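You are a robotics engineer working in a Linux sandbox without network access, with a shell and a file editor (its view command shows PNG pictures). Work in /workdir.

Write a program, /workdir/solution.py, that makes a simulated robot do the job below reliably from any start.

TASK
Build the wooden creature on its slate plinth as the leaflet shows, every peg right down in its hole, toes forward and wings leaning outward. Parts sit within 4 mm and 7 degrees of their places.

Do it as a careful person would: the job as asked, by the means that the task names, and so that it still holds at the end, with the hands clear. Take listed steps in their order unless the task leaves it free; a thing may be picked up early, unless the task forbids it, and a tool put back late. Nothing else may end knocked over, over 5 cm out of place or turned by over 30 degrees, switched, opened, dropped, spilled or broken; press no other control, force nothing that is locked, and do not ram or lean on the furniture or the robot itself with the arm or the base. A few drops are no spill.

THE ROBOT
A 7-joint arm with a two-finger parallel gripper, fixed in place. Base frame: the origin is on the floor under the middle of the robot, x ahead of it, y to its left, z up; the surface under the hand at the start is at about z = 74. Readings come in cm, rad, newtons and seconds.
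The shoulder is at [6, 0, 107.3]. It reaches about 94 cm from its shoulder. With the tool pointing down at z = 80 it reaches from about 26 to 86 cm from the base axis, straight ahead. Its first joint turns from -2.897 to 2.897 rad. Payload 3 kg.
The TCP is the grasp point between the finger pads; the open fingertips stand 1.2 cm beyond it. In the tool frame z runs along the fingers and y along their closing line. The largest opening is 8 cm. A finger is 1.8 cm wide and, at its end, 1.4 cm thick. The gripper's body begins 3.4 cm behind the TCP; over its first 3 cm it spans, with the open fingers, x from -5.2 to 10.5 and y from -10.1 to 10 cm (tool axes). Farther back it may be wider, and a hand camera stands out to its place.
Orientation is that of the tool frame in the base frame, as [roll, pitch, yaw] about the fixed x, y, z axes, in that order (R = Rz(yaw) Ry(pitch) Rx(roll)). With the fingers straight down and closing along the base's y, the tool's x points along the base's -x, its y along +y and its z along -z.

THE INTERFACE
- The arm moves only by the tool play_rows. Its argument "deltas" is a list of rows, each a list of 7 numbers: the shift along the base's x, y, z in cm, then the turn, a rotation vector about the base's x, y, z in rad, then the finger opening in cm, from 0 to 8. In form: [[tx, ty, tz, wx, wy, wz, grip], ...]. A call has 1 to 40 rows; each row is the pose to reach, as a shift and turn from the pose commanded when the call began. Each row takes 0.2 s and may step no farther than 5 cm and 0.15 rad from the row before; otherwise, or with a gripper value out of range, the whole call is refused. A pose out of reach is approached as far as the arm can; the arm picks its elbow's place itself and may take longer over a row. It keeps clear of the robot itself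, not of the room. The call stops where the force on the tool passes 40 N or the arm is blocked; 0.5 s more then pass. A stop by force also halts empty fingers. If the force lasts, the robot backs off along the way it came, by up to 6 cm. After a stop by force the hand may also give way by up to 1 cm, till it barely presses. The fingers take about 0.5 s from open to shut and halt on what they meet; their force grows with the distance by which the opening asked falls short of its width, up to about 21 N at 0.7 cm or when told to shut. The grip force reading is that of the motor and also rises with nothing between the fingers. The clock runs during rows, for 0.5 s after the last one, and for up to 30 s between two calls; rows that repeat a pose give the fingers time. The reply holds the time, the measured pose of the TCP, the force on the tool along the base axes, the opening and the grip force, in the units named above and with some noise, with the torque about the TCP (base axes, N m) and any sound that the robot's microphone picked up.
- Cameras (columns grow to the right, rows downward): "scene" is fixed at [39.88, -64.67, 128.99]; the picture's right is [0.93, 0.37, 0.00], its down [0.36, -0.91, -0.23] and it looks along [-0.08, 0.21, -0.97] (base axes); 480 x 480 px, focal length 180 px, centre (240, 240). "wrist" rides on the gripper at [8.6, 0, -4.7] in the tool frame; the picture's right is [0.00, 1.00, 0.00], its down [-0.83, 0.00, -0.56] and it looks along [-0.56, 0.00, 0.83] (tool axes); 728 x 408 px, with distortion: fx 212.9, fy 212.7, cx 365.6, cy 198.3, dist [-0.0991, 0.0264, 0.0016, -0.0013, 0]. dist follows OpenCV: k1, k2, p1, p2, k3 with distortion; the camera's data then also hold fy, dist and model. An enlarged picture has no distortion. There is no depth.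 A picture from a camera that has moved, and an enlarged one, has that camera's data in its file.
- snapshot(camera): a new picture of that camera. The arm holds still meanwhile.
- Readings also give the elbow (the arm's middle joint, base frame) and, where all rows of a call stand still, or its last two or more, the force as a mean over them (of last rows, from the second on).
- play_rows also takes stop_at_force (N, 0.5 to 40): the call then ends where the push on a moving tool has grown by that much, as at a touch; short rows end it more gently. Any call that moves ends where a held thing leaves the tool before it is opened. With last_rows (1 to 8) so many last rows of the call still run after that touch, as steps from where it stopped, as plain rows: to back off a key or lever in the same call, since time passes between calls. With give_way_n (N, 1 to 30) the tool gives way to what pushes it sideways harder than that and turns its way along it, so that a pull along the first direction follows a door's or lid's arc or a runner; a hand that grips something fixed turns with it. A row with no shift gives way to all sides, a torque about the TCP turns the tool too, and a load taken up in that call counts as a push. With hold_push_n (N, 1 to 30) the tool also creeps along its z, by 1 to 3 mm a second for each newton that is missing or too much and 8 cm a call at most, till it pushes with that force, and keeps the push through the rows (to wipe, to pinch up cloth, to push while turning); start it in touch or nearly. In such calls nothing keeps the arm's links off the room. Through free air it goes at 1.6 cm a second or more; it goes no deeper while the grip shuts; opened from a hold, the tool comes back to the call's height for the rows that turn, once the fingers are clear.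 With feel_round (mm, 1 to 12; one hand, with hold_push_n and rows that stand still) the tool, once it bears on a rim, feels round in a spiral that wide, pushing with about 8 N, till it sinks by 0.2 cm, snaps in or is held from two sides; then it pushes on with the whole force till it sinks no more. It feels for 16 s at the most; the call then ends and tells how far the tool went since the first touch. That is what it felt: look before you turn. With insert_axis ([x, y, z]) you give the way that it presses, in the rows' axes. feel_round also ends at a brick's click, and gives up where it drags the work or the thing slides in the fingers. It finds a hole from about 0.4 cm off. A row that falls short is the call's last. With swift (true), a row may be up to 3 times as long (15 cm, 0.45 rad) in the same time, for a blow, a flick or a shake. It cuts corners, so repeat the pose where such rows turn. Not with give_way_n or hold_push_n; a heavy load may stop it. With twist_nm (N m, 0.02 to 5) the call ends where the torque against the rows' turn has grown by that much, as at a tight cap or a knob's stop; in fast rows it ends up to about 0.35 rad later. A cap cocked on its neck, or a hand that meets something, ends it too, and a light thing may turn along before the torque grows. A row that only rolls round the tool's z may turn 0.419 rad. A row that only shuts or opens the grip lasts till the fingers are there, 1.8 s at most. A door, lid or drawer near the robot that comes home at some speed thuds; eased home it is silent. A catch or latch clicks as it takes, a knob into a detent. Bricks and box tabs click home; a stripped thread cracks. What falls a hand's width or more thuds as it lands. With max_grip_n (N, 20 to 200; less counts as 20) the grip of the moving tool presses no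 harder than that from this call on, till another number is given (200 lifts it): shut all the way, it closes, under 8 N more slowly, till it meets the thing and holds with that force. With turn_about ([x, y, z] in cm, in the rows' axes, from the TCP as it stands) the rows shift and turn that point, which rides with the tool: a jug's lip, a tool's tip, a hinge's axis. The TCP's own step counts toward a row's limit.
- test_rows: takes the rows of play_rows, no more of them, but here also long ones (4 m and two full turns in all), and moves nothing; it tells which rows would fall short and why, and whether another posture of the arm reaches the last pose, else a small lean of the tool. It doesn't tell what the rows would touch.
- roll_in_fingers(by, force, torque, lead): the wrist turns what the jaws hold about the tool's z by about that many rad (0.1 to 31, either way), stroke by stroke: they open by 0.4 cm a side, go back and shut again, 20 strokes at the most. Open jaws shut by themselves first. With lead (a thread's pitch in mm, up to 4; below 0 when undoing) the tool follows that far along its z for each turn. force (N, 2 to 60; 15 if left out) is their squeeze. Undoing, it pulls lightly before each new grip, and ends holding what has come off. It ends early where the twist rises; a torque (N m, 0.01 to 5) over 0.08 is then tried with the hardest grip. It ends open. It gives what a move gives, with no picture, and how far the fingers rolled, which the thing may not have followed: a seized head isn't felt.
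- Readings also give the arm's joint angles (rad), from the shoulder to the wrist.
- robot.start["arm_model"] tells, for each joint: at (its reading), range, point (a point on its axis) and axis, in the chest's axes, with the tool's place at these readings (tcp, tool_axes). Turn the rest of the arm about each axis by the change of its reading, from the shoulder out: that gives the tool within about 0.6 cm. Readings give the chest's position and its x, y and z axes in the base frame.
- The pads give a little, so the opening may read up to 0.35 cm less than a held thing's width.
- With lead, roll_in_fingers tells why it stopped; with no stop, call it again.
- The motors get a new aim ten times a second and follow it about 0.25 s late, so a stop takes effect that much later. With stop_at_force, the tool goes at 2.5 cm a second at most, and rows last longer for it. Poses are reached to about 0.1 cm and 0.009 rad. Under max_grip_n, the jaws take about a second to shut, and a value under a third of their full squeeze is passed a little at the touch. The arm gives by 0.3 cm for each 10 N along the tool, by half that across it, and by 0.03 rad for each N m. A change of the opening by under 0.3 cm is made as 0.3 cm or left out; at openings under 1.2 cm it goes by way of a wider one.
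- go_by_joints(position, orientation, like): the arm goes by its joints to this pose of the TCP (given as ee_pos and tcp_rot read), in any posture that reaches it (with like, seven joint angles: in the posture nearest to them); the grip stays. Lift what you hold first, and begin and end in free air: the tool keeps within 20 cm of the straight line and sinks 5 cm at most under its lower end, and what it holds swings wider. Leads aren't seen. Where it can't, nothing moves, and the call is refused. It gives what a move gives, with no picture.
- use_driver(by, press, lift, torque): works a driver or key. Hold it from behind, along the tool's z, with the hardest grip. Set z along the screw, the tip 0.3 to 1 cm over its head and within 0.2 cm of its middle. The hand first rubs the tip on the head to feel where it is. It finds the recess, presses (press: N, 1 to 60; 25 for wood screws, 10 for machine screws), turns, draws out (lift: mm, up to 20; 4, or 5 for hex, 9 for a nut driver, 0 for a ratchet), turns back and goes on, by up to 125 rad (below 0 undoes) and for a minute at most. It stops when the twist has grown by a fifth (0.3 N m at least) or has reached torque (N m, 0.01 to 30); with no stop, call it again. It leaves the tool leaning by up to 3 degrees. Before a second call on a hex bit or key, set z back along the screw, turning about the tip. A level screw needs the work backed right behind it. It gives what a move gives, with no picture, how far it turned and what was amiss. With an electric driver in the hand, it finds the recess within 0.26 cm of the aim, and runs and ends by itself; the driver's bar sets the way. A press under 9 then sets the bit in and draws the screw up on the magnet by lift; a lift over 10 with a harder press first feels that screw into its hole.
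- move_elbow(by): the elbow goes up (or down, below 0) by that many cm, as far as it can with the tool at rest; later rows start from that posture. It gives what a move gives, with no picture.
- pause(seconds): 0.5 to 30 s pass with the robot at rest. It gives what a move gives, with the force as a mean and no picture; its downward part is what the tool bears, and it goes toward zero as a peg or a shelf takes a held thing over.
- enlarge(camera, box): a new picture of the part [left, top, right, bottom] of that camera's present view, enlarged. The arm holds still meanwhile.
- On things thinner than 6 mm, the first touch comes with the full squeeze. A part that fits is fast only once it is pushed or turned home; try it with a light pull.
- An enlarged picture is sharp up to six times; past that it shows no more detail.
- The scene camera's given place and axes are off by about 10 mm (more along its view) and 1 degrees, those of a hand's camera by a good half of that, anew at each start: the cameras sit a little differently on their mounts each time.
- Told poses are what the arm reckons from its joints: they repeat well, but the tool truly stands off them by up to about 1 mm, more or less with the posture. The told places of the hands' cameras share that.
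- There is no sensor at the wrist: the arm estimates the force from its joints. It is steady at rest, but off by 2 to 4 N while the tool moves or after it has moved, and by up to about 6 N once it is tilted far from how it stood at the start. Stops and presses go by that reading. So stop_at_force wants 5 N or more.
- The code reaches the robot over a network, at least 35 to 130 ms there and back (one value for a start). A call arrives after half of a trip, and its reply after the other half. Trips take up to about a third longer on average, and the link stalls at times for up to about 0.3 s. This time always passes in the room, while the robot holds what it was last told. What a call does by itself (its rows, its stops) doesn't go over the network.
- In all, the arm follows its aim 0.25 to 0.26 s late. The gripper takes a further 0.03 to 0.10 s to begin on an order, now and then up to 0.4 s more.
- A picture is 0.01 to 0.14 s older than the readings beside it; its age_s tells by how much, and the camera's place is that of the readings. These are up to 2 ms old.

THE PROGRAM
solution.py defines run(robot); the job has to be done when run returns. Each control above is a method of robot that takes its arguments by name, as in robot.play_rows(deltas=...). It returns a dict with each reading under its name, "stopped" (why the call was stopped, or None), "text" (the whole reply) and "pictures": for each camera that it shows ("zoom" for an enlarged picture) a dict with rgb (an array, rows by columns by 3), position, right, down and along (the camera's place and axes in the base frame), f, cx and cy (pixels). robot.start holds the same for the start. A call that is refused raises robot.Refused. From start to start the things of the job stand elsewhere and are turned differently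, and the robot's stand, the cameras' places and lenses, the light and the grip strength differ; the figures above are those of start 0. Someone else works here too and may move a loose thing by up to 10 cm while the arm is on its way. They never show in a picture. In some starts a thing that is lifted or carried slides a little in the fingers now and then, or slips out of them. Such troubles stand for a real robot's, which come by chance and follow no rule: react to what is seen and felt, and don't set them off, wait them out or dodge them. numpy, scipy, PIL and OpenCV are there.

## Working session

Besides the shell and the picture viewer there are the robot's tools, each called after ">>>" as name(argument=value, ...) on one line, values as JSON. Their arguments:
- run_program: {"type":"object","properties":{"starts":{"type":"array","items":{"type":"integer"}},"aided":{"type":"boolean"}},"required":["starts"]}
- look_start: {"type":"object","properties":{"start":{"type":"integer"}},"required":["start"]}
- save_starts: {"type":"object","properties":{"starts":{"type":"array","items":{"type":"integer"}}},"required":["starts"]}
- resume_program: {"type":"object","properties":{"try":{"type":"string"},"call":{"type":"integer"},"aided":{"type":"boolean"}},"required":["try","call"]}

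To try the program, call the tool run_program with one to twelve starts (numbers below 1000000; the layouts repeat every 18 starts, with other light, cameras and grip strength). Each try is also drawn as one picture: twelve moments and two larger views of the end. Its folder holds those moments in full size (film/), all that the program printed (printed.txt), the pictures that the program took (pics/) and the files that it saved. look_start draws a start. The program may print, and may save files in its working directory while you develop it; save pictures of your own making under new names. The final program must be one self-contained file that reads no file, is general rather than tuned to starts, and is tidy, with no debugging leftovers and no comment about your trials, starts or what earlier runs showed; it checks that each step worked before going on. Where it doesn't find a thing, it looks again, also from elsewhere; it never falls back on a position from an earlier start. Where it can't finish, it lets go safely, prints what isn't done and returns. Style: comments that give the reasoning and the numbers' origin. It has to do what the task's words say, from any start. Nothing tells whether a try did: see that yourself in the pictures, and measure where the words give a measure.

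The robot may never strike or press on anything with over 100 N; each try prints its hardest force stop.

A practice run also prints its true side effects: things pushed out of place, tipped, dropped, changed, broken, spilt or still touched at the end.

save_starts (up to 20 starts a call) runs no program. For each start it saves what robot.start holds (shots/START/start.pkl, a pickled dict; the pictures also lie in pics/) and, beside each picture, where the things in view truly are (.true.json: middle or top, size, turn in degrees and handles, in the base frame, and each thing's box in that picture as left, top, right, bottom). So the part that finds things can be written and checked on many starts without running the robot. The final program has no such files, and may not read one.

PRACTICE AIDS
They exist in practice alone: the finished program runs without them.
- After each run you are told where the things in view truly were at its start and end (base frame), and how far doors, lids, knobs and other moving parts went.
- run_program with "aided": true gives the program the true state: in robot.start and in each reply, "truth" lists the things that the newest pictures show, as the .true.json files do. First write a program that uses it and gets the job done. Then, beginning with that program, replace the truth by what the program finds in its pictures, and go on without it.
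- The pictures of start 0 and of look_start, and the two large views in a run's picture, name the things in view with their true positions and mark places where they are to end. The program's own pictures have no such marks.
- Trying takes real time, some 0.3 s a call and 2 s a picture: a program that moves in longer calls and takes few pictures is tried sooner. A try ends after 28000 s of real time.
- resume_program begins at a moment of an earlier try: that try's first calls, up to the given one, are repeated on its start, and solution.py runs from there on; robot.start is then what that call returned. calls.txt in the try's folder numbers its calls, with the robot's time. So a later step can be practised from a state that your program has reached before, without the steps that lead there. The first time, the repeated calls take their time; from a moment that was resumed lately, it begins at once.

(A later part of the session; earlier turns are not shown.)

```bash
cd /workdir/dev; cat src/40_planning.py
```

```text
# ---------------------------------------------------------------------------- room to move

class Heights:
    """How high things stand on and around the board, widened by several margins.

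    The hand always comes from above, so all that is under a thing's top counts as taken.
    """
    CELL, LOW, SIZE = 0.125, np.array([-70.0, -55.0]), np.array([1120, 880])
    MARGINS = np.array([0.1, 0.25, 0.5, 0.9, 1.5, 2.2])
    ARM_MARGINS = np.array([0.5, 1.5, 3.0])
    UPWARD = 0.7                # heights are better known than places, so they get less of the margin

    def __init__(self, board, things, under=None):
        self.board, self.into = board, inverse(board)
        if under is None:
            self.layers = np.zeros((len(self.MARGINS), *self.SIZE), np.float32)
            self.layers += (TABLE - MAT + self.UPWARD * self.MARGINS)[:, None, None]
        else:
            self.layers = under.layers.copy()
        for thing in things:
            for (corners, _), planes in zip(thing.shape.pieces, thing.shape.planes):
                T = self.into @ thing.T
                self._add(carry(T, corners), planes @ inverse(T))

    def plus(self, things):
        return Heights(self.board, things, self)

    def _add(self, corners, planes):
        low, high = (np.clip((v - self.LOW) / self.CELL, 0, self.SIZE).astype(int)
                     for v in (corners.min(0)[:2] - 2.5, corners.max(0)[:2] + 2.5))
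        if np.any(high <= low):
            return
        x, y = (self.LOW[i] + (np.arange(low[i], high[i]) + 0.5) * self.CELL for i in (0, 1))
        top, bottom = np.full((len(x), len(y)), corners[:, 2].max()), -np.inf
        for a, b, c, d in planes:
            z = -(a * x[:, None] + b * y + d - 0.01) / (c if abs(c) > 1e-4 else 1e-4)
            top, bottom = (np.minimum(top, z), bottom) if c > -1e-4 else (top, np.maximum(bottom, z))
        top = np.where((top > bottom) & (top > corners[:, 2].min()), top, -99).astype(np.float32)
        for layer, margin in zip(self.layers, self.MARGINS):
            disc = cv2.getStructuringElement(cv2.MORPH_ELLIPSE, (2 * round(margin / self.CELL) + 1,) * 2)
            patch = layer[low[0]:high[0], low[1]:high[1]]
            np.maximum(patch, cv2.dilate(top, disc) + self.UPWARD * margin, out=patch)

    def _cells(self, local):
        i, j = (np.clip((local[..., k] - float(self.LOW[k])) / self.CELL, 0, int(self.SIZE[k]) - 1).astype(np.int32) for k in (0, 1))
        return i * int(self.SIZE[1]) + j

    def top(self, points, layer=0):
        """The height of what stands at these places, or within that layer's margin of them."""
        cells = self._cells(carry(self.into, points))
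        return self.layers[layer].ravel()[cells] - self.UPWARD * self.MARGINS[layer] + self.board[2, 3]

    def room(self, poses, points):
        """For each pose, the widest margin that all the points keep; 0 if they keep none."""
        poses, points = np.float32(self.into @ np.asarray(poses)), np.float32(points)
        kept = np.full(len(poses), len(self.MARGINS))
        for some in (points[::12], points):     # a few points rule out most poses, and fast
            free = np.flatnonzero(kept)
            local = poses[free, :3, :3] @ some.T + poses[free, :3, 3:]
            cells, z = self._cells(np.moveaxis(local, 1, -1)), local[:, 2]
            for k, layer in enumerate(self.layers):
                clear = (z > layer.ravel()[cells]).all(1) & (kept[free] > k)
                kept[free[~clear]] = k
                free, cells, z = free[clear], cells[clear], z[clear]
        return np.r_[0, self.MARGINS][kept]

    def balls(self):
        """On a 1 cm grid, how low the middle of one of the arm's balls may come, for each of ARM_MARGINS."""
        tops = self.layers[0].reshape(self.SIZE[0] // 8, 8, -1, 8).max((1, 3))
        lows = []
        for radius in Kinematics.BALL + self.ARM_MARGINS:
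            x, y = np.mgrid[-int(radius):int(radius) + 1, -int(radius):int(radius) + 1]
            squared = radius ** 2 - x ** 2 - y ** 2
            lows.append(grey_dilation(tops, footprint=squared > 0, structure=np.sqrt(np.abs(squared))))
        return np.array(lows)

    def arm_room(self, centres):
        """For each posture, how many of the margins all of its balls keep."""
        local = carry(self.into, centres)
        i, j = np.moveaxis(np.clip((local[..., :2] - self.LOW).astype(int), 0, self.SIZE // 8 - 1), -1, 0)
        return (local[..., 2] > self.balls[:, i, j]).all(-1).sum(0)

    def finger_room(self, poses, opening):
        room = np.full(len(poses), np.inf)
        for side in finger_poses(0):
            fingers, free = poses @ side, room > 0
            fingers[:, :3, 3] += fingers[:, :3, 1] * np.reshape(opening, (-1, 1)) / 2
            room[free] = np.minimum(room[free], self.room(fingers[free], FINGER.skin(0.4)))
        return room

    def gripper_room(self, poses, opening):
        """The hand's body is sampled coarsely, so 0.4 cm of its margin do not count."""
        poses = np.asarray(poses)
        room = self.finger_room(poses, opening)
        room[room > 0] = np.clip(self.room(poses[room > 0], HAND.skin(1.2)) - 0.4, 0, room[room > 0])
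        return room


class Kinematics:
    """The arm's model, to tell beforehand how well it reaches a pose."""
    SHOULDER = np.array([6.0, 0.0, 107.3])
    BALL = 5.3                  # the links are covered with balls of this radius
    # The forearm's balls, back from the wrist and to the left: it bends round the wrist on that side.
    FOREARM = np.array([(38, 0), (32, 0), (26, 0), (21, 0.5), (16, 1.5), (16, 4.5), (11, 3), (11, 6), (5.5, 4.5),
                        (5.5, 7.5), (0, -1), (0, 4.5), (0, 8.5)])

    def __init__(self, start):
        model, axes, chest = start["arm_model"], np.array(start["chest axes"]).T, np.array(start["chest position"])
        self.at, (self.low, self.high) = np.array(model["at"]), np.array(model["range"]).T.copy()
        self.low[3] = 0.45      # here the elbow is stretched; beyond, it would bend the other way
        self.points, self.axes = np.array(model["point"]) @ axes.T + chest, unit(np.array(model["axis"]) @ axes.T)
        self.tool = pose(axes @ model["tcp"] + chest, Rotation.from_matrix(axes @ np.array(model["tool_axes"]).T).as_matrix())
        self.cross = np.array([np.cross(np.eye(3), axis) for axis in self.axes])
        _, _, (points,), (axes,) = self.forward(np.array([(0, 0.5, 0, 1.7, 0, 0.9, 0)]))
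        self.back, self.left = np.sign(axes[4] @ (points[3] - points[4])), np.sign(axes[5] @ EY)

    def forward(self, q):
        """For many postures: the tool's place and axes, and the joints' points and axes."""
        R, t, points, axes = np.tile(np.eye(3), (len(q), 1, 1)), np.zeros((len(q), 3)), [], []
        for point, axis, K, angle in zip(self.points, self.axes, self.cross, (q - self.at).T[..., None, None]):
            points.append(R @ point + t)
            axes.append(R @ axis)
            R = R @ (np.eye(3) + np.sin(angle) * K + (1 - np.cos(angle)) * (K @ K))
            t = points[-1] - R @ point
        return R @ self.tool[:3, 3] + t, R @ self.tool[:3, :3], np.stack(points, 1), np.stack(axes, 1)

    def solve(self, poses, q, steps, elbow_up=False):
        """Goes from the postures q by the least joint motion, as the robot does; also tells which got there."""
        for step in range(steps + 1):
            p, R, points, axes = self.forward(q)
            turns = turn_vector(poses[:, :3, :3] @ R.transpose(0, 2, 1))
            error = np.c_[(poses[:, :3, 3] - p) / 30, turns][..., None]     # 30 cm count as much as a radian
            if step == steps or not elbow_up and np.abs(error).max() < 1e-3:
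                break
            J = np.concatenate([np.cross(axes, p[:, None] - points) / 30, axes], 2).transpose(0, 2, 1)
            ease = np.zeros((len(q), 7, 1))
            if elbow_up and step < steps - 3:
                ease[:, :3, 0] = 0.1 * np.cross(axes[:, :3], points[:, 3:4] - points[:, :3])[..., 2]
            JT = J.transpose(0, 2, 1)
            inverted = JT @ np.linalg.inv(J @ JT + 1e-4 * np.eye(6))
            move = (inverted @ error + np.clip(ease - inverted @ (J @ ease), -0.2, 0.2))[..., 0]
            move *= 0.5 / np.maximum(np.abs(move).max(1), 0.5)[:, None]
            q = np.clip(q + move, self.low + 0.08, self.high - 0.08)
        return q, np.linalg.norm(error[..., 0], axis=1) < 0.005

    def strain(self, q, heights):
        """How near postures come to the joints' limits and the links to things; infinite where they would touch."""
        p, R, points, axes = self.forward(q)
        forearm = points[:, None, 4] + (self.FOREARM * (self.back, self.left)) @ axes[:, 4:6]
        wrist = p[:, None] - np.array([[17], [21], [25]]) * R[:, None, :, 2]
        near = np.array([np.inf, 1.5, 0.4, 0])[heights.arm_room(np.concatenate([forearm, wrist], 1))]
        tight = np.maximum(0, 0.5 - np.minimum(q - self.low, self.high - q))
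        return near + 6 * (tight ** 2).sum(1) + 0.12 * q[:, 4] ** 2

    def reach(self, poses, heights):
        """The easiest posture with the elbow up for each pose, out of three ways to set the wrist, and its strain."""
        poses, wrists = np.asarray(poses), np.array([(0, 0.9), (1.5, 0.9), (-1.5, 0.9)])
        many, (twist, bend) = np.repeat(poses, len(wrists), 0), np.tile(wrists, (len(poses), 1)).T
        azimuth = np.arctan2(many[:, 1, 3], many[:, 0, 3] - self.SHOULDER[0])
        q = np.tile([0, 0.5, 0, 1.7, 0, 0, (self.low[6] + self.high[6]) / 2], (len(many), 1))
        q[:, 0], q[:, 4], q[:, 5] = azimuth, twist, bend
        _, R, _, axes = self.forward(q)
        q[:, 6] += (turn_vector(many[:, :3, :3] @ R.transpose(0, 2, 1)) * axes[:, 6]).sum(1).clip(-2.6, 2.6)
        q, there = self.solve(many, q, 20, elbow_up=True)
        strain = np.where(there, self.strain(q, heights), np.inf).reshape(len(poses), -1)
        return q.reshape(len(poses), -1, 7)[np.arange(len(poses)), strain.argmin(1)], strain.min(1)


# ---------------------------------------------------------------------------- grasps

GAP = 0.3                       # each finger passes a part by at least this much
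SPARE = 0.2                     # a part in a rough grasp may have to be let go so much above the table


class Grasps:
    """Ways to hold a part: the tool's poses in the part's frame, with widths and costs.

    Firm grasps square the part up between the pads; the others will do to lift it, but not to set it in.
    Grasps of the same way differ by a small shift only.
    """

    def __init__(self, found, firm):
        self.poses, self.widths, self.costs, ways = map(np.array, zip(*found))
        self.ways, self.firm = np.unique(ways, axis=0, return_inverse=True)[1].ravel(), firm
        self.dev_pinches = ways[:, 0]  # DEV


def pad_places(skin, width):
    """Places of the pads about a pinch, with how poor their hold is there. The skin is in the tool's frame."""
    x, y, z = skin.T
    out = np.abs(y) - width / 2
    faces = [skin[(out > -0.09) & (side * y > 0)] for side in (1, -1)]
    proud, wide, high = skin[out > 0.07], skin[out > GAP - 0.1], skin[z < -2.9 + 0.3]
    for dx, dz in itertools.product((0, 0.25, -0.25, 0.5, -0.5, 0.75, -0.75), (0.0, -0.35, -0.6, -0.8, -1.0, -1.15)):
        def under_pad(points, margin, back=PAD_Z[0]):
            return ((np.abs(points[:, 0] - dx) < PAD_X + margin) & (points[:, 2] - dz < PAD_Z[1] + margin)
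                    & (points[:, 2] - dz > back - margin))
        rise, aside = dz - high[:, 2], high[:, 0] - dx
        if (under_pad(proud, 0.08).any() or under_pad(wide, 0.08, -9).any()
                or np.any((rise > 2.9) & (np.abs(aside) < 2.5) | (rise > 3.8) & (aside > -5.7))):
            continue
        # The pads' corners count less: there the hold depends on how well the part was located.
        area = min(under_pad(f, 0).sum() + under_pad(f, -0.2).sum() for f in faces) * 0.12 ** 2 / 2
        if area > 0.15:
            yield (dx, 0, dz), 0.55 / (area + 0.1) + 0.3 * np.hypot(dx, dz + 0.35)


@functools.lru_cache(maxsize=None)
def firm_grasps(shape):
    """The pads on each of the part's pinches, coming from all round."""
    skin, found = shape.skin(0.12), []
    for pinch, (centre, line, cost) in enumerate(shape.pinches):
        across = (skin - centre) @ line
        near = np.linalg.norm(np.cross(skin - centre, line), axis=1) < 0.35
        low, high = across[near].min(), across[near].max()
        centre, width = centre + line * (low + high) / 2, high - low
        first = unit(np.cross(line, np.cross(line, EZ if abs(line[2]) < 0.9 else EY)))
        # A push on the peg tries to turn the part about the closing line, which only friction resists.
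        cost += 0.3 * abs(np.cross(centre, EZ) @ line)
        for step, side in itertools.product(range(48), (1, -1)):
            approach = turn(line * step * np.pi / 24) @ first
            T = pose(centre, np.c_[np.cross(side * line, approach), side * line, approach])
            found += [(T @ pose(shift), width, cost + poor, (pinch, step, side))
                      for shift, poor in pad_places(carry(inverse(T), skin), width)]
    return Grasps(found, True)


def holding_places(skin, cell=0.15):
    """Tries the pads all over a part, whose skin is given in the tool's axes; gives places, widths and costs.

    They hold where the two spots that they touch lie opposite and the part does not taper much there.
    """
    low = skin[:, ::2].min(0) - 1.2
    cells = np.round((skin[:, ::2] - low) / cell).astype(int)
    size, pad = cells.max(0) + 9, np.ones((13, 12))         # rows run along the tool's x, columns along its z
    flat, touches, spots, taper, bulge = np.ravel_multi_index(cells.T, size), [], [], 0, 0
    for y in (skin[:, 1], -skin[:, 1]):
        relief = np.full(size.prod(), y.min() - 1)
        np.maximum.at(relief, flat, y)
        touch = cv2.dilate(relief.reshape(size), pad, anchor=(3, 6))
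        weight = np.exp((y - y.max()) / 0.05)
        total, x, z = (cv2.sepFilter2D(np.bincount(flat, weight * v, size.prod()).reshape(size), -1, pad[0], pad[:, 0],
                                       anchor=(3, 6), borderType=cv2.BORDER_CONSTANT) for v in (1, skin[:, 0], skin[:, 2]))
        touches.append(touch)
        spots.append(np.stack([x, z]) / (total + 1e-300))
        # How the touch changes if the pad is 0.3 cm off, and what the pad has to pass on its way in.
        taper = np.maximum(taper, cv2.morphologyEx(touch, cv2.MORPH_GRADIENT, np.ones((5, 4)), anchor=(2, 2)))
        bulge = np.maximum(bulge, np.maximum.accumulate(touch, 1) - touch)
    width = sum(touches)
    skew = np.linalg.norm(spots[0] - spots[1], axis=0) / np.maximum(width, 0.1)
    good = (width > 0.5) & (width < 8 - 2 * GAP) & (taper < 0.3) & (skew < 0.35) & (bulge < 0.1)
    i, j = np.nonzero(good[:, :round((1.2 + 2.9) / cell)])  # any deeper, and the part would meet the palm
    places = np.c_[low[0] + i * cell, (touches[0] - touches[1])[i, j] / 2, low[1] + j * cell]
    return places, width[i, j], 1 + 4 * taper[i, j] + 3 * skew[i, j]


def rough_grasps(thing, heights):
    """Ways to lift a part out of a tight place: for each attitude of the hand, the best few that the fingers fit."""
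    skin, found = carry(thing.T, thing.shape.skin(0.12)), []
    centre = carry(thing.T, thing.shape.centre_of_mass)
    for way, (yaw, roll, pitch) in enumerate(itertools.product(
            np.arange(24) * np.pi / 24, (0, 0.15, -0.15, 0.33, -0.33), np.arange(-3, 4) * 0.23)):
        R = turn(yaw * EZ) @ turn(roll * EX) @ turn(pitch * EY + np.pi * EY)
        places, widths, costs = holding_places((skin - centre) @ R)
        tools = np.tile(pose(R=R), (len(places), 1, 1))
        tools[:, :3, 3] = centre + places @ R.T
        room = heights.finger_room(tools, widths + 2 * GAP)
        costs += 0.15 * np.abs(places[:, 0])
        order = np.argsort(costs + 0.1 / np.maximum(room, 0.01))
        order = order[room[order] > 0]
        # One for each 1.5 cm along the part and each 0.6 cm of depth.
        for k in order[np.unique(np.floor(places[order][:, ::2] / (1.5, 0.6)), axis=0, return_index=True)[1]]:
            found += [(inverse(thing.T) @ tools[k] @ flip, widths[k], costs[k], (-1, way, side))
                      for side, flip in enumerate(finger_poses(0))]
    return Grasps(found, False) if found else None


class Station:
    """A pose of a part, where it is or is to be, with the cost of each grasp there."""

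    def __init__(self, shape, T, heights, kinematics, into=None, grasps=None, among=True):
        """into is the thing that takes the part's peg here; among marks the grasps that are worth working out."""
        grasps = grasps or firm_grasps(shape)
        self.T, self.into, self.grasps = T, into, grasps
        # A horn is round, so it can be taken, and set in, turned any way about its axis.
        spins = [pose(R=turn(EZ * a)) for a in np.arange(24 if shape is HORN and grasps.firm else 1) * np.pi / 12]
        tools = np.stack([T @ spin @ grasps.poses for spin in spins])
        tilt = np.arccos(np.clip(-tools[..., 2, 2], -1, 1))
        roll = np.abs(tools[..., 2, 1])
        costs = np.where((tilt < 1.6) & (roll < 0.55) & among, 0.6 * tilt ** 2 + 2 * roll ** 2, np.inf)
        spin, grasp = np.nonzero(np.isfinite(costs))
        room = np.full(len(grasp), np.inf)
        for back in (0, 1.5, 4):
            free = room > 0
            backed = tools[spin[free], grasp[free]] @ pose((0, 0, -back))
            room[free] = np.minimum(room[free], heights.gripper_room(backed, grasps.widths[grasp[free]] + 2 * GAP))
        costs[spin, grasp] += np.where(room > 0, 0.1 / np.maximum(room, 0.01), np.inf)
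        spin, grasp = np.nonzero(np.isfinite(costs))
        if len(grasp):
            _, first, same = np.unique(spin * len(grasps.ways) + grasps.ways[grasp], return_index=True, return_inverse=True)
            lowest = tools[spin[first], grasp[first]].copy()
            lowest[:, 2, 3] -= 0.3
            costs[spin, grasp] += kinematics.reach(lowest, heights)[1][same]
        self.tools, self.costs = tools[costs.argmin(0), np.arange(costs.shape[1])], costs.min(0)


class Move:
    """The cheapest grasp that suits two stations. The cost takes in the move itself, and what is to follow."""

    def __init__(self, here, there, onward=0.0):
        grasps = here.grasps
        costs = 2.5 + grasps.costs + here.costs + there.costs + onward
        k = costs.argmin()
        self.cost, self.width, self.firm, self.into = costs[k], grasps.widths[k], grasps.firm, there.into
        self.risk = grasps.costs[k] + here.costs[k] if np.isfinite(self.cost) else np.inf       # that of the taking alone
        self.on_part = inverse(here.T) @ here.tools[k]
        self.goal = there.tools[k] @ inverse(self.on_part)
        self.dev = f"{self.cost:.1f} p{grasps.dev_pinches[k]} w{self.width:.1f} g{grasps.costs[k]:.1f} t{np.degrees(np.arccos(-here.tools[k][2, 2].clip(-1, 1))):.0f}/{np.degrees(np.arccos(-there.tools[k][2, 2].clip(-1, 1))):.0f} c{here.costs[k]:.1f}/{there.costs[k]:.1f} {there.into.shape.name if there.into else 'table'}"  # DEV


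def cheapest(moves):
    return min(moves, key=lambda move: move.cost)


def costs_onward(stops, goal):
    """For each stop, the cost of the way from it to the goal, by up to two other stops."""
    rest = {stop: Move(stop, goal).cost for stop in stops}
    for _ in range(2):
        rest = {stop: min([rest[stop]] + [Move(stop, on, rest[on]).cost for on in stops if rest[on] < rest[stop]])
                for stop in stops}
    return rest
```

```bash
cd /workdir/dev; cat src/50_arm.py src/60_workshop.py
```

```text
# ---------------------------------------------------------------------------- moving the arm

DOWN = np.diag([-1.0, 1.0, -1.0])       # fingers down; the wrist camera is on the robot's side and looks outward


def radial(point):
    return np.arctan2(point[1], point[0] - Kinematics.SHOULDER[0])


def glide(A, B, extra=0):
    """The straight way between two poses, as a function of its share; extra adds full turns of the wrist."""
    swing = turn_onto(A[:3, 2], B[:3, 2])
    roll = turn_vector(A[:3, :3].T @ swing.T @ B[:3, :3])[2]
    roll -= 2 * np.pi * np.sign(roll) * extra
    swing = turn_vector(swing)

    def way(t):
        return pose(A[:3, 3] + t * (B[:3, 3] - A[:3, 3]), turn(t * swing) @ A[:3, :3] @ turn(t * roll * EZ))
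    way.length, way.angle = apart(A, B)[0], np.hypot(np.linalg.norm(swing), roll)
    return way


def stepped(ways, length, angle, eased=False):
    """Poses along the ways, no farther apart than length and angle."""
    poses = []
    for way in ways:
        n = int(np.ceil(max(way.length / length, way.angle / angle) * (1.25 if eased else 1)))
        t = np.arange(1, n + 1) / max(n, 1)
        poses += map(way, t - np.sin(2 * np.pi * t) / (8 * np.pi) if eased else t)
        poses += [way(1)] * (eased and n > 0)       # the arm lags, so it would cut the corner without this
    return poses


class Arm:
    def __init__(self, robot):
        self.robot, self.kinematics = robot, Kinematics(robot.start)
        self.grip = min(robot.start["opening"], 8)
        self.load = None        # what is held: a Thing whose pose is in the tool frame
        self.note(robot.start)

    def note(self, reply):
        self.T = pose(reply["ee_pos"], Rotation.from_euler("xyz", reply["tcp_rot"]).as_matrix())
        self.q, self.force = np.array(reply["joint angles"]), np.array(reply["wrist_force"])
        self.opening, self.stopped = reply["opening"], reply["stopped"]

    def rows(self, poses):
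        """Rows count from the measured pose, so that each call makes up for what the last fell short by."""
        return [[*map(float, P[:3, 3] - self.T[:3, 3]), *map(float, turn_vector(P[:3, :3] @ self.T[:3, :3].T)),
                 float(self.grip)] for P in poses]

    def play(self, poses, **options):
        """Goes through the poses; tells whether it got to the end without a stop."""
        while poses:
            count = next((k for k, P in enumerate(poses) if k == 40 or apart(P, self.T)[1] > 2.8), len(poses))
            self.note(self.robot.play_rows(deltas=self.rows(poses[:count]), **options))
            if self.stopped or apart(self.T, poses[count - 1])[0] > 1:
                return False
            poses = poses[count:]
        return True

    def move(self, T, step=2.0, **options):
        return self.play(stepped([glide(self.T, T)], step, 0.1) or [T], **options)

    def settle(self, T, point=(0, 0, 0)):
        """Brings a point of the tool to where T puts it. The joints stick within about 0.5 mm of their aim."""
        for _ in range(4):
            miss = carry(T, point) - carry(self.T, point)
            if apart(self.T, T)[1] > 0.012:
                self.move(T)
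            elif np.linalg.norm(miss) > 0.04:
                self.move(shifted(self.T, 0.75 * miss))

        self.grip = np.clip(opening, 0, 8)
        self.play([self.T] * 2)

    def room(self, poses, heights):
        room = heights.gripper_room(poses, self.opening if self.load else max(self.grip, self.opening))
        if self.load:
            room = np.minimum(room, heights.room(poses, carry(self.load.T, self.load.shape.skin(0.4))))
        return room

    def follow(self, q, ways):
        """The postures that the arm will pass through on the ways; None if it gets stuck."""
        postures = [q]
        for P in stepped(ways, 4, 0.25):
            (q,), (there,) = self.kinematics.solve(P[None], q[None], 6)
            if not there:
                return None
            postures.append(q)
        return np.array(postures)

    def plan_way(self, goal, heights, then, extra):
        """Up, across and down, no higher than needed. Gives a cost, the three ways, and whether to raise the elbow."""
        start, kinematics = self.T, self.kinematics
        ends = np.clip(self.room([start, goal], heights).min(), 0.5, 1.5)
        hanging = np.vstack([HAND.corners, FINGER.corners] + [carry(load.T, load.shape.corners) for load in [self.load] if load])
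        onward = [glide(A, B) for A, B in zip([goal, *then], then)]
        for rise in (0, 2, 4, 6, 8, 10, 13, 16, 19, 22, 26, 30):
            z = min(start[2, 3], goal[2, 3]) + rise
            corners = [shifted(T, EZ * max(0, z - T[2, 3])) for T in (start, goal)]
            ways = [glide(start, corners[0]), glide(*corners, extra), glide(corners[1], goal)]
            # A long way leads above all loose parts (7 cm), for one may have been moved since it was seen.
            if ways[1].length > 15 and min(carry(T, hanging)[:, 2].min() for T in corners) < MAT + 7.5:
                continue
            if self.room([corners[0]] + stepped(ways[1:2], 1.5, 0.1), heights).min() < (1.5 if rise else ends):
                continue
            up = self.follow(self.q, ways[:1])
            across = None if up is None or ways[1].angle > 5.8 else self.follow(up[-1], ways[1:2])
            if across is None:
                return None
            if not np.isfinite(kinematics.strain(across, heights).max()):
                continue
            # The elbow drifts aside as the arm moves about. Raised, it is where the planning takes it to be.
            (raised,), (fine,) = kinematics.solve(corners[1][None], across[-1:], 16, elbow_up=True)
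            options = []
            for q, effort in [(across[-1], 0.3 * abs(raised[2] - across[-1, 2])), (raised, 0.06)][:1 + fine]:
                down = self.follow(q, ways[2:] + onward)
                if down is not None:
                    strains = kinematics.strain(np.vstack([(q + across[-1]) / 2, down]), heights)
                    options.append(((strains.max() + strains[-1]) / 2 + effort + 0.2 * ways[1].angle, ways, q is raised))
            return min(options, key=lambda option: option[0], default=None)
        return None

    def in_reach(self, poses):
        """The robot's own verdict."""
        poses = poses[::-1][::len(poses) // 38 + 1][::-1]
        return not poses or "fall short" not in self.robot.test_rows(deltas=self.rows(poses))["text"]

    def run_along(self, ways, onward=()):
        if not self.in_reach(stepped([*ways, *onward], 8, 0.4)):
            return False
        if not self.play(stepped(ways, 3.0 if self.load else 4.5, 0.14, eased=True)):
            raise Trouble(f"the arm was stopped on its way ({self.stopped})")
        return True

    def go_by_rows(self, goal, heights, then=()):
        """Tries the wrist's turn both ways round; then are poses that have to be in reach afterwards."""
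        options = []
        for extra in (0, 1):
            if not options or options[0][0] > 1.5:
                options += filter(None, [self.plan_way(goal, heights, then, extra)])
        cost, ways, raise_elbow = min(options, key=lambda option: option[0], default=(np.inf, None, None))
        if not np.isfinite(cost):
            return False
        onward = [glide(A, B) for A, B in zip([goal, *then], then)]
        if not raise_elbow:
            return self.run_along(ways, onward)
        if not self.run_along(ways[:2]):
            return False
        before = self.q, self.T  # DEV
        self.note(self.robot.move_elbow(by=30))
        log("    elbow", np.round([before[0][2], self.q[2], self.kinematics.solve(self.T[None], before[0][None], 16, True)[0][0, 2]], 2), np.round(apart(before[1], self.T), 2), self.stopped or "")  # DEV
        down = self.follow(self.q, ways[2:] + onward)
        return (down is not None and np.isfinite(self.kinematics.strain(down, heights).max())
                and self.run_along(ways[2:], onward))

    def travel(self, goal, heights, then=()):
        """Goes to the goal, if need be by way of a change of posture high above the things."""
        if self.go_by_rows(goal, heights, then):
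            return
        # Going by the joints may stray 20 cm sideways and 5 cm down, so it is done high up and near the robot.
        def aloft(T):
            return [pose(Kinematics.SHOULDER + radius * level(radial(T[:3, 3])) + 5 * EZ, T[:3, :3]) for radius in (55, 45, 65)]

        log("    by joints")  # DEV
        if not any(self.go_by_rows(T, heights) for T in aloft(self.T)):
            raise Trouble("there is no way up")
        posture = self.kinematics.reach([[goal, *then][-1]], heights)[0][0]
        for T in aloft(goal):
            corner = shifted(goal, (T[2, 3] - goal[2, 3]) * EZ)
            back = self.follow(posture, [glide(goal, corner), glide(corner, T)])
            try:
                self.note(self.robot.go_by_joints(
                    position=T[:3, 3].tolist(), orientation=Rotation.from_matrix(T[:3, :3]).as_euler("xyz").tolist(),
                    like=(posture if back is None else back[-1]).tolist()))
            except self.robot.Refused:
                continue
            if self.go_by_rows(goal, heights, then):
                return
        raise Trouble("the arm finds no way there")

    def blockers(self):
        return [Thing(PALM, self.T)] + [Thing(FINGER, self.T @ F) for F in finger_poses(self.opening)]


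class Camera:
    """The wrist camera, with its true mount and its colour balance."""

    def __init__(self, arm):
        self.arm, self.lens = arm, arm.robot.start["pictures"]["wrist"]
        self.told = inverse(arm.T) @ View(self.lens).told
        self.mount, self.grey = np.eye(4), np.full(3, 130.0)

    def shoot(self, target, field):
        """An enlarged picture of field cm to all sides of the target."""
        lens, (height, width) = self.lens, self.lens["rgb"].shape[:2]
        x, y, depth = carry(inverse(self.arm.T @ self.told @ self.mount), target)
        off = np.array([x, y]) / depth
        off *= 1 + lens["dist"][0] * (off @ off) + lens["dist"][1] * (off @ off) ** 2
        half = np.clip(lens["f"] * field / depth, height / 12, height / 2) * np.array([width / height, 1])
        centre = np.clip(lens["f"] * off + (lens["cx"], lens["cy"]), half, (width, height) - half)
        reply = self.arm.robot.enlarge(camera="wrist", box=np.r_[centre - half, centre + half].round(1).tolist())
        return View(reply["pictures"]["zoom"], self.mount, self.grey, self.arm.blockers())

    def stand(self, target, sight, distance, R):
        """The tool's pose, turned as R, from which the camera sees the target along sight."""
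        return pose(target - distance * sight - R @ (self.told @ self.mount)[:3, 3], R)

    def look(self, target, sight, distance, field, heights, turns=None):
        """Sees the target along sight, with as little turning as may be; None if it can't be done."""
        if turns is None:
            turns = [self.arm.T[:3, :3]] + [turn((radial(target) + yaw) * EZ) @ turn(pitch * EY) @ DOWN
                                            for yaw in np.arange(-3, 5) * np.pi / 4 for pitch in (0, -0.35, 0.35)]
        seen = [sight @ R @ self.told[:3, :3] for R in turns]
        # The fingers fill the lower third of the picture.
        stands = [self.stand(target, sight, distance + more, R) for R, (x, y, z) in zip(turns, seen)
                  if abs(x) < 0.8 * z and -0.62 * z < y < 0.05 * z for more in (0, 4)]
        stands = [T for T, room in zip(stands, self.arm.room(stands, heights) if stands else ()) if room >= 1.5]
        if not stands:
            return None
        costs = self.arm.kinematics.reach(stands, heights)[1] + [
            0.8 * apart(T, self.arm.T)[1] + 0.1 * np.linalg.norm((T @ self.told)[:3, 3] - target) for T in stands]
        for k in np.argsort(costs)[:3]:
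            try:
                if np.isfinite(costs[k]):
                    self.arm.travel(stands[k], heights)
                    return self.shoot(target, field)
            except Trouble:
                pass
        return None


def slanting(azimuth, tilt):
    """A line of sight that leans from straight down toward the azimuth."""
    return np.sin(tilt) * level(azimuth) - np.cos(tilt) * EZ


# ---------------------------------------------------------------------------- what is where

def usual(shape, T):
    """Where two poses look alike, these parts are more likely to be upright."""
    return 0.85 if shape in (BODY, HEAD, TAIL, RED_CREST, ORANGE_CREST) and T[2, 2] < 0.8 else 1.0


class Workshop:
    """The robot's picture of the board and the parts, kept up to date by looking."""

    def __init__(self, robot):
        self.arm = Arm(robot)
        self.camera = Camera(self.arm)
        self.parts = []
        self.find_plinth()

    def set_board(self, board):
        self.board, self.holders = board, board_fittings(board)
        self.plinth = Thing(PLINTH, shifted(board, PLINTH_HEIGHT * EZ))
        self.furniture = Heights(board, [Thing(BOARD, board), Thing(SURROUNDINGS, board), *self.holders])

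    def things(self, without=None):
        return [thing for thing in (self.plinth, *self.holders, *self.parts) if thing is not without]

    def heights(self, without=None):
        return self.furniture.plus([thing for thing in (self.plinth, *self.parts) if thing is not without])

    def floor(self, points):
        """The height of table, mat or plinth under these places."""
        x, y, _ = carry(inverse(self.board), points).T
        on_mat = (x > BOARD_X[0]) & (x < BOARD_X[1]) & (y > BOARD_Y[0]) & (y < BOARD_Y[1])
        on_plinth = np.all(np.abs(carry(inverse(self.plinth.T), points)[..., :2]) < (8.5, 4.8), axis=-1)
        return np.where(on_plinth, MAT + PLINTH_HEIGHT, np.where(on_mat, MAT, TABLE))

    def unexplored(self):
        """Until the parts are found, the tallest one (the tail in its holder) may be anywhere."""
        return self.heights().plus([Thing(Shape("parts", "any").box((-50, 50), (-30, 40), (0, 10.5)).done(10.0), self.board)])

    def board_views(self):
        """Wide pictures, first the one at hand, then from high up all around."""
        yield View(self.arm.robot.start["pictures"]["scene"])
        for azimuth in (0, -0.7, 0.7, -1.4, 1.4):
            self.arm.move(shifted(self.arm.T, (115 - self.arm.T[2, 3]) * EZ), 4)
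            self.arm.move(pose(Kinematics.SHOULDER + 48 * level(azimuth) + 8 * EZ, turn(azimuth * EZ) @ DOWN), 4)
            yield View(self.arm.robot.snapshot(camera="wrist")["pictures"]["wrist"])

    def find_plinth(self):
        """Finds the board, then calibrates the wrist camera on the plinth's edges and holes."""
        for wide in self.board_views():
            board, score = find_board(wide)
            if score < 0.7:
                continue
            self.set_board(board)
            target, heights = self.plinth.T[:3, 3], self.unexplored()
            view = self.camera.look(target, slanting(radial(target), 0.2), 26, 13, heights)
            plinth, score = find_plinth(view, self.plinth.T, 6) if view else (None, 0)
            if score > 0.12:
                break
        else:
            raise Trouble("the plinth is not to be seen")
        mat = view.project(carry(plinth, np.stack(np.broadcast_arrays(
            np.arange(-18, 18.0)[:, None], np.arange(-14, -6.0), -PLINTH_HEIGHT), -1)))[0]
        self.camera.grey = np.median(view.sample(mat, view.raw)[view.shows(mat)], 0)
        view.balance(self.camera.grey)
        self.set_board(shifted(plinth, -PLINTH_HEIGHT * EZ))
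        views, target = [], plinth[:3, 3]
        # Sideways steps show how the camera is turned, turns of the hand where it sits: (yaw, pitch, azimuth, tilt).
        for yaw, pitch, azimuth, tilt in ((0, 0, 1.2, 0.6), (0, 0, -1.2, 0.6), (0, -0.3, 0, 0.85), (1.5, 0, 1.5, 0.3),
                                          (1.5, 0.5, 0, 0.3), (-1.5, 0.4, -1.5, 0), (-1.5, -0.25, -1.5, 0.7), (0, 0, 0, 0.4)):
            if view:
                near, score = find_plinth(view, plinth, 2)
                near, agree = fit(PLINTH, near, [view], spread=(1, 1, 1, 0.02, 0.02, 0.1))
                if agree > 0.4:
                    views.append((view, inverse(view.T) @ near))
                    self.camera.mount, plinth = calibrate(views, plinth, self.camera.mount)
            R = turn((radial(target) + yaw) * EZ) @ turn(pitch * EY) @ DOWN
            view = self.camera.look(target, slanting(radial(target) + azimuth, tilt), 17, 9, heights, [R])
        if len(views) < 4:
            raise Trouble("the camera could not be calibrated")
        self.set_board(shifted(plinth, -PLINTH_HEIGHT * EZ))

    def wide_views(self, targets, azimuth=0.0):
        """A picture of 15 cm to all sides of each target."""
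        heights, views = self.unexplored(), []
        for target in targets:
            tilt = 0.45 if azimuth else 0.35 if np.linalg.norm(target[:2]) > 65 else 0.1
            turns = [turn((heading(self.board) - np.pi / 2) * EZ) @ turn(pitch * EY) @ DOWN for pitch in (0.25, 0)]
            sight = slanting(radial(target) + azimuth, tilt)
            views.append(self.camera.look(target, sight, 28, 15, heights, turns) or self.camera.look(target, sight, 28, 15, heights))
        return [view for view in views if view]

    def survey_views(self, azimuth=0.0):
        """Overlapping pictures of the board and of the table around it."""
        return self.wide_views(carry(self.board, [(x, y, 0) for x, y in (
            (-30, 8), (-30, -15), (0, -15), (30, -15), (30, 8), (15, 24), (-15, 24))]), azimuth)

    def close_views(self, target, field, count=3):
        """Pictures of a place from well apart, out of those that the arm can get."""
        heights, views = self.heights(), []
        sights = [(1.45, 0.55), (0, 0.75), (-1.45, 0.55), (0.7, 0.7), (-0.7, 0.7), (0, 0.2), (2.6, 0.4), (-2.6, 0.4)]
        if (target - self.arm.T[:3, 3]) @ level(radial(target) + np.pi / 2) < 0:
            sights[0], sights[2] = sights[2], sights[0]
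        for azimuth, tilt in sights:
            if len(views) < count:
                views += filter(None, [self.camera.look(target, slanting(radial(target) + azimuth, tilt),
                                                        max(14, 1.7 * field + 3), field, heights)])
        return views

    def spots(self, view, colour, known):
        """Where the view shows paint of this colour that the known things do not account for."""
        cm = view.f / (view.T[2, 3] - MAT)
        mask = view.mask(colour) * ~view.covered([*known, *view.blockers], int(0.4 * cm))
        mask = cv2.GaussianBlur(mask, (0, 0), 0.45 * cm)
        rows, columns = np.nonzero((mask > 0.4) & (mask >= cv2.dilate(mask, np.ones((int(2.5 * cm) | 1,) * 2))))
        places = view.on_level(np.c_[columns, rows], MAT + 1)
        # The leaflet, the shirt and the books carry pictures of the creature.
        free = (self.furniture.top(places) < MAT + 2.2) & (np.linalg.norm(places - view.T[:3, 3], axis=1) < 48)
        return thinned(places[free], 1.5)

    def recognise(self, shapes, spot, views, others, hints=()):
        """For each of the shapes, its best fit near the spot, as (score, Thing); the best first.

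        hints are things that may well be there.
        """
        def merit(view):
            pixel, depth = view.project(spot)
            return view.shows(pixel, 2 * view.f / depth) * view.f / depth * unit(view.T[:3, 3] - spot)[2] ** 2

        views = sorted((view for view in views if view.shows(view.project(spot)[0])), key=merit, reverse=True)[:3]
        if not views:
            return []
        guesses = sorted(((score * usual(shape, T), Thing(shape, T)) for shape in shapes
                          for score, T in silhouette_guesses(views[0], shape, spot, self.floor(spot))), key=lambda g: -g[0])
        hints = [*hints, *(Thing(shape, holder.T, holder) for holder in self.holders for shape in shapes if shape in
                           holder.takes and np.linalg.norm(carry(holder.T, shape.middle)[:2] - spot[:2]) < 6)]
        best = {}
        for k, (promise, guess) in enumerate([(1, hint) for hint in hints] + guesses[:24]):
            so_far = max([0, *(score for score, _ in best.values())])
            if promise < 0.3 or so_far > 0.65 and (k > len(hints) + 6 or promise < guesses[0][0] - 0.2):
                break
            score, thing = self.refit(guess, views, others, (0.7, 0.4, 0.25, 0.15))
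            if score > best.get(guess.shape, (0,))[0]:
                best[guess.shape] = score, thing
        return sorted(best.values(), key=lambda b: -b[0])

    def refit(self, guess, views, others, reaches):
        """Fits a loose part; gives the score and the part anew."""
        if guess.into:
            T, agree = fit(guess.shape, guess.T, views, others, reaches, (0.2, 0.2, 0.07, 0.02, 0.02, 0.04), frame=guess.T)
        else:
            T, agree = fit(guess.shape, guess.T, views, others, reaches, (1, 1, 0.7, 0.2, 0.2, 0.3), floor=self.floor)
        thing, skin = Thing(guess.shape, T, guess.into), carry(T, guess.shape.skin(0.4))
        score = agree * paint_share(guess.shape, T, views, others) * usual(guess.shape, T)
        if not guess.into:      # it neither sinks into things nor floats above them
            off = max((self.floor(skin) - skin[:, 2]).max(), (skin[:, 2] - np.maximum(self.floor(skin), self.furniture.top(skin))).min(), 0)
            score /= 1 + off ** 2 + any(overlap(thing, holder) for holder in self.holders)
        return score, thing

    def lacking(self, parts):
        lacking = list(KIT)
        for thing in parts:
            lacking.remove(thing.shape)
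        return lacking

    def take_stock(self, views):
        """Adds the parts that are not yet known and show in the views."""
        for colour in ("teal", "purple", "red", "orange", "yellow", "cream"):
            shapes = [shape for shape in dict.fromkeys(self.lacking(self.parts)) if shape.colour == colour]
            found, sure, tried = [], [], []
            for view in views if shapes else ():
                for spot in self.spots(view, colour, self.parts):
                    pixel = np.round(view.project(spot)[0]).astype(int)
                    if view.covered(sure, 3)[pixel[1], pixel[0]] or any(np.linalg.norm(spot - t) < 1.5 for t in tried):
                        continue
                    tried.append(spot)
                    fits = self.recognise(shapes, spot, views, self.things() + sure)
                    found += fits
                    sure += [thing for score, thing in fits[:1] if score > 0.65]
            for score, thing in sorted(found, key=lambda f: -f[0]):
                if (score > 0.35 and thing.shape in self.lacking(self.parts)
                        and not any(overlap(thing, other) for other in self.parts)):
                    thing.score = score  # DEV
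                    self.parts.append(thing)
            self.dev_found = getattr(self, "dev_found", []) + found  # DEV

    def update(self, views):
        """Forgets the loose parts that the views don't find in their places, and adds those that they do show."""
        for thing in [thing for thing in self.parts if not thing.seat]:
            showing = [view for view in views if view.shows(view.project(carry(thing.T, thing.shape.corners))[0]).all()]
            if showing and self.refit(thing, showing, self.things(without=thing), (0.2, 0.15))[0] < 0.45:
                log("  forgets", thing.shape.name, thing.middle.round(1))  # DEV
                self.parts.remove(thing)
        self.take_stock(views)

    def search(self, near=None):
        """Looks for parts that are lacking: around a place, then all over, then all over from the sides."""
        if near is not None:
            spot = np.r_[near[:2], MAT]
            self.update([view for azimuth in (1.4, -1.4) for view in self.wide_views([spot], azimuth)])
        for azimuth in (0, 1.3, -1.3):
            if self.lacking(self.parts):
                self.update(self.survey_views(azimuth))
        log("searched, lacking", [s.name for s in self.lacking(self.parts)])  # DEV
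```

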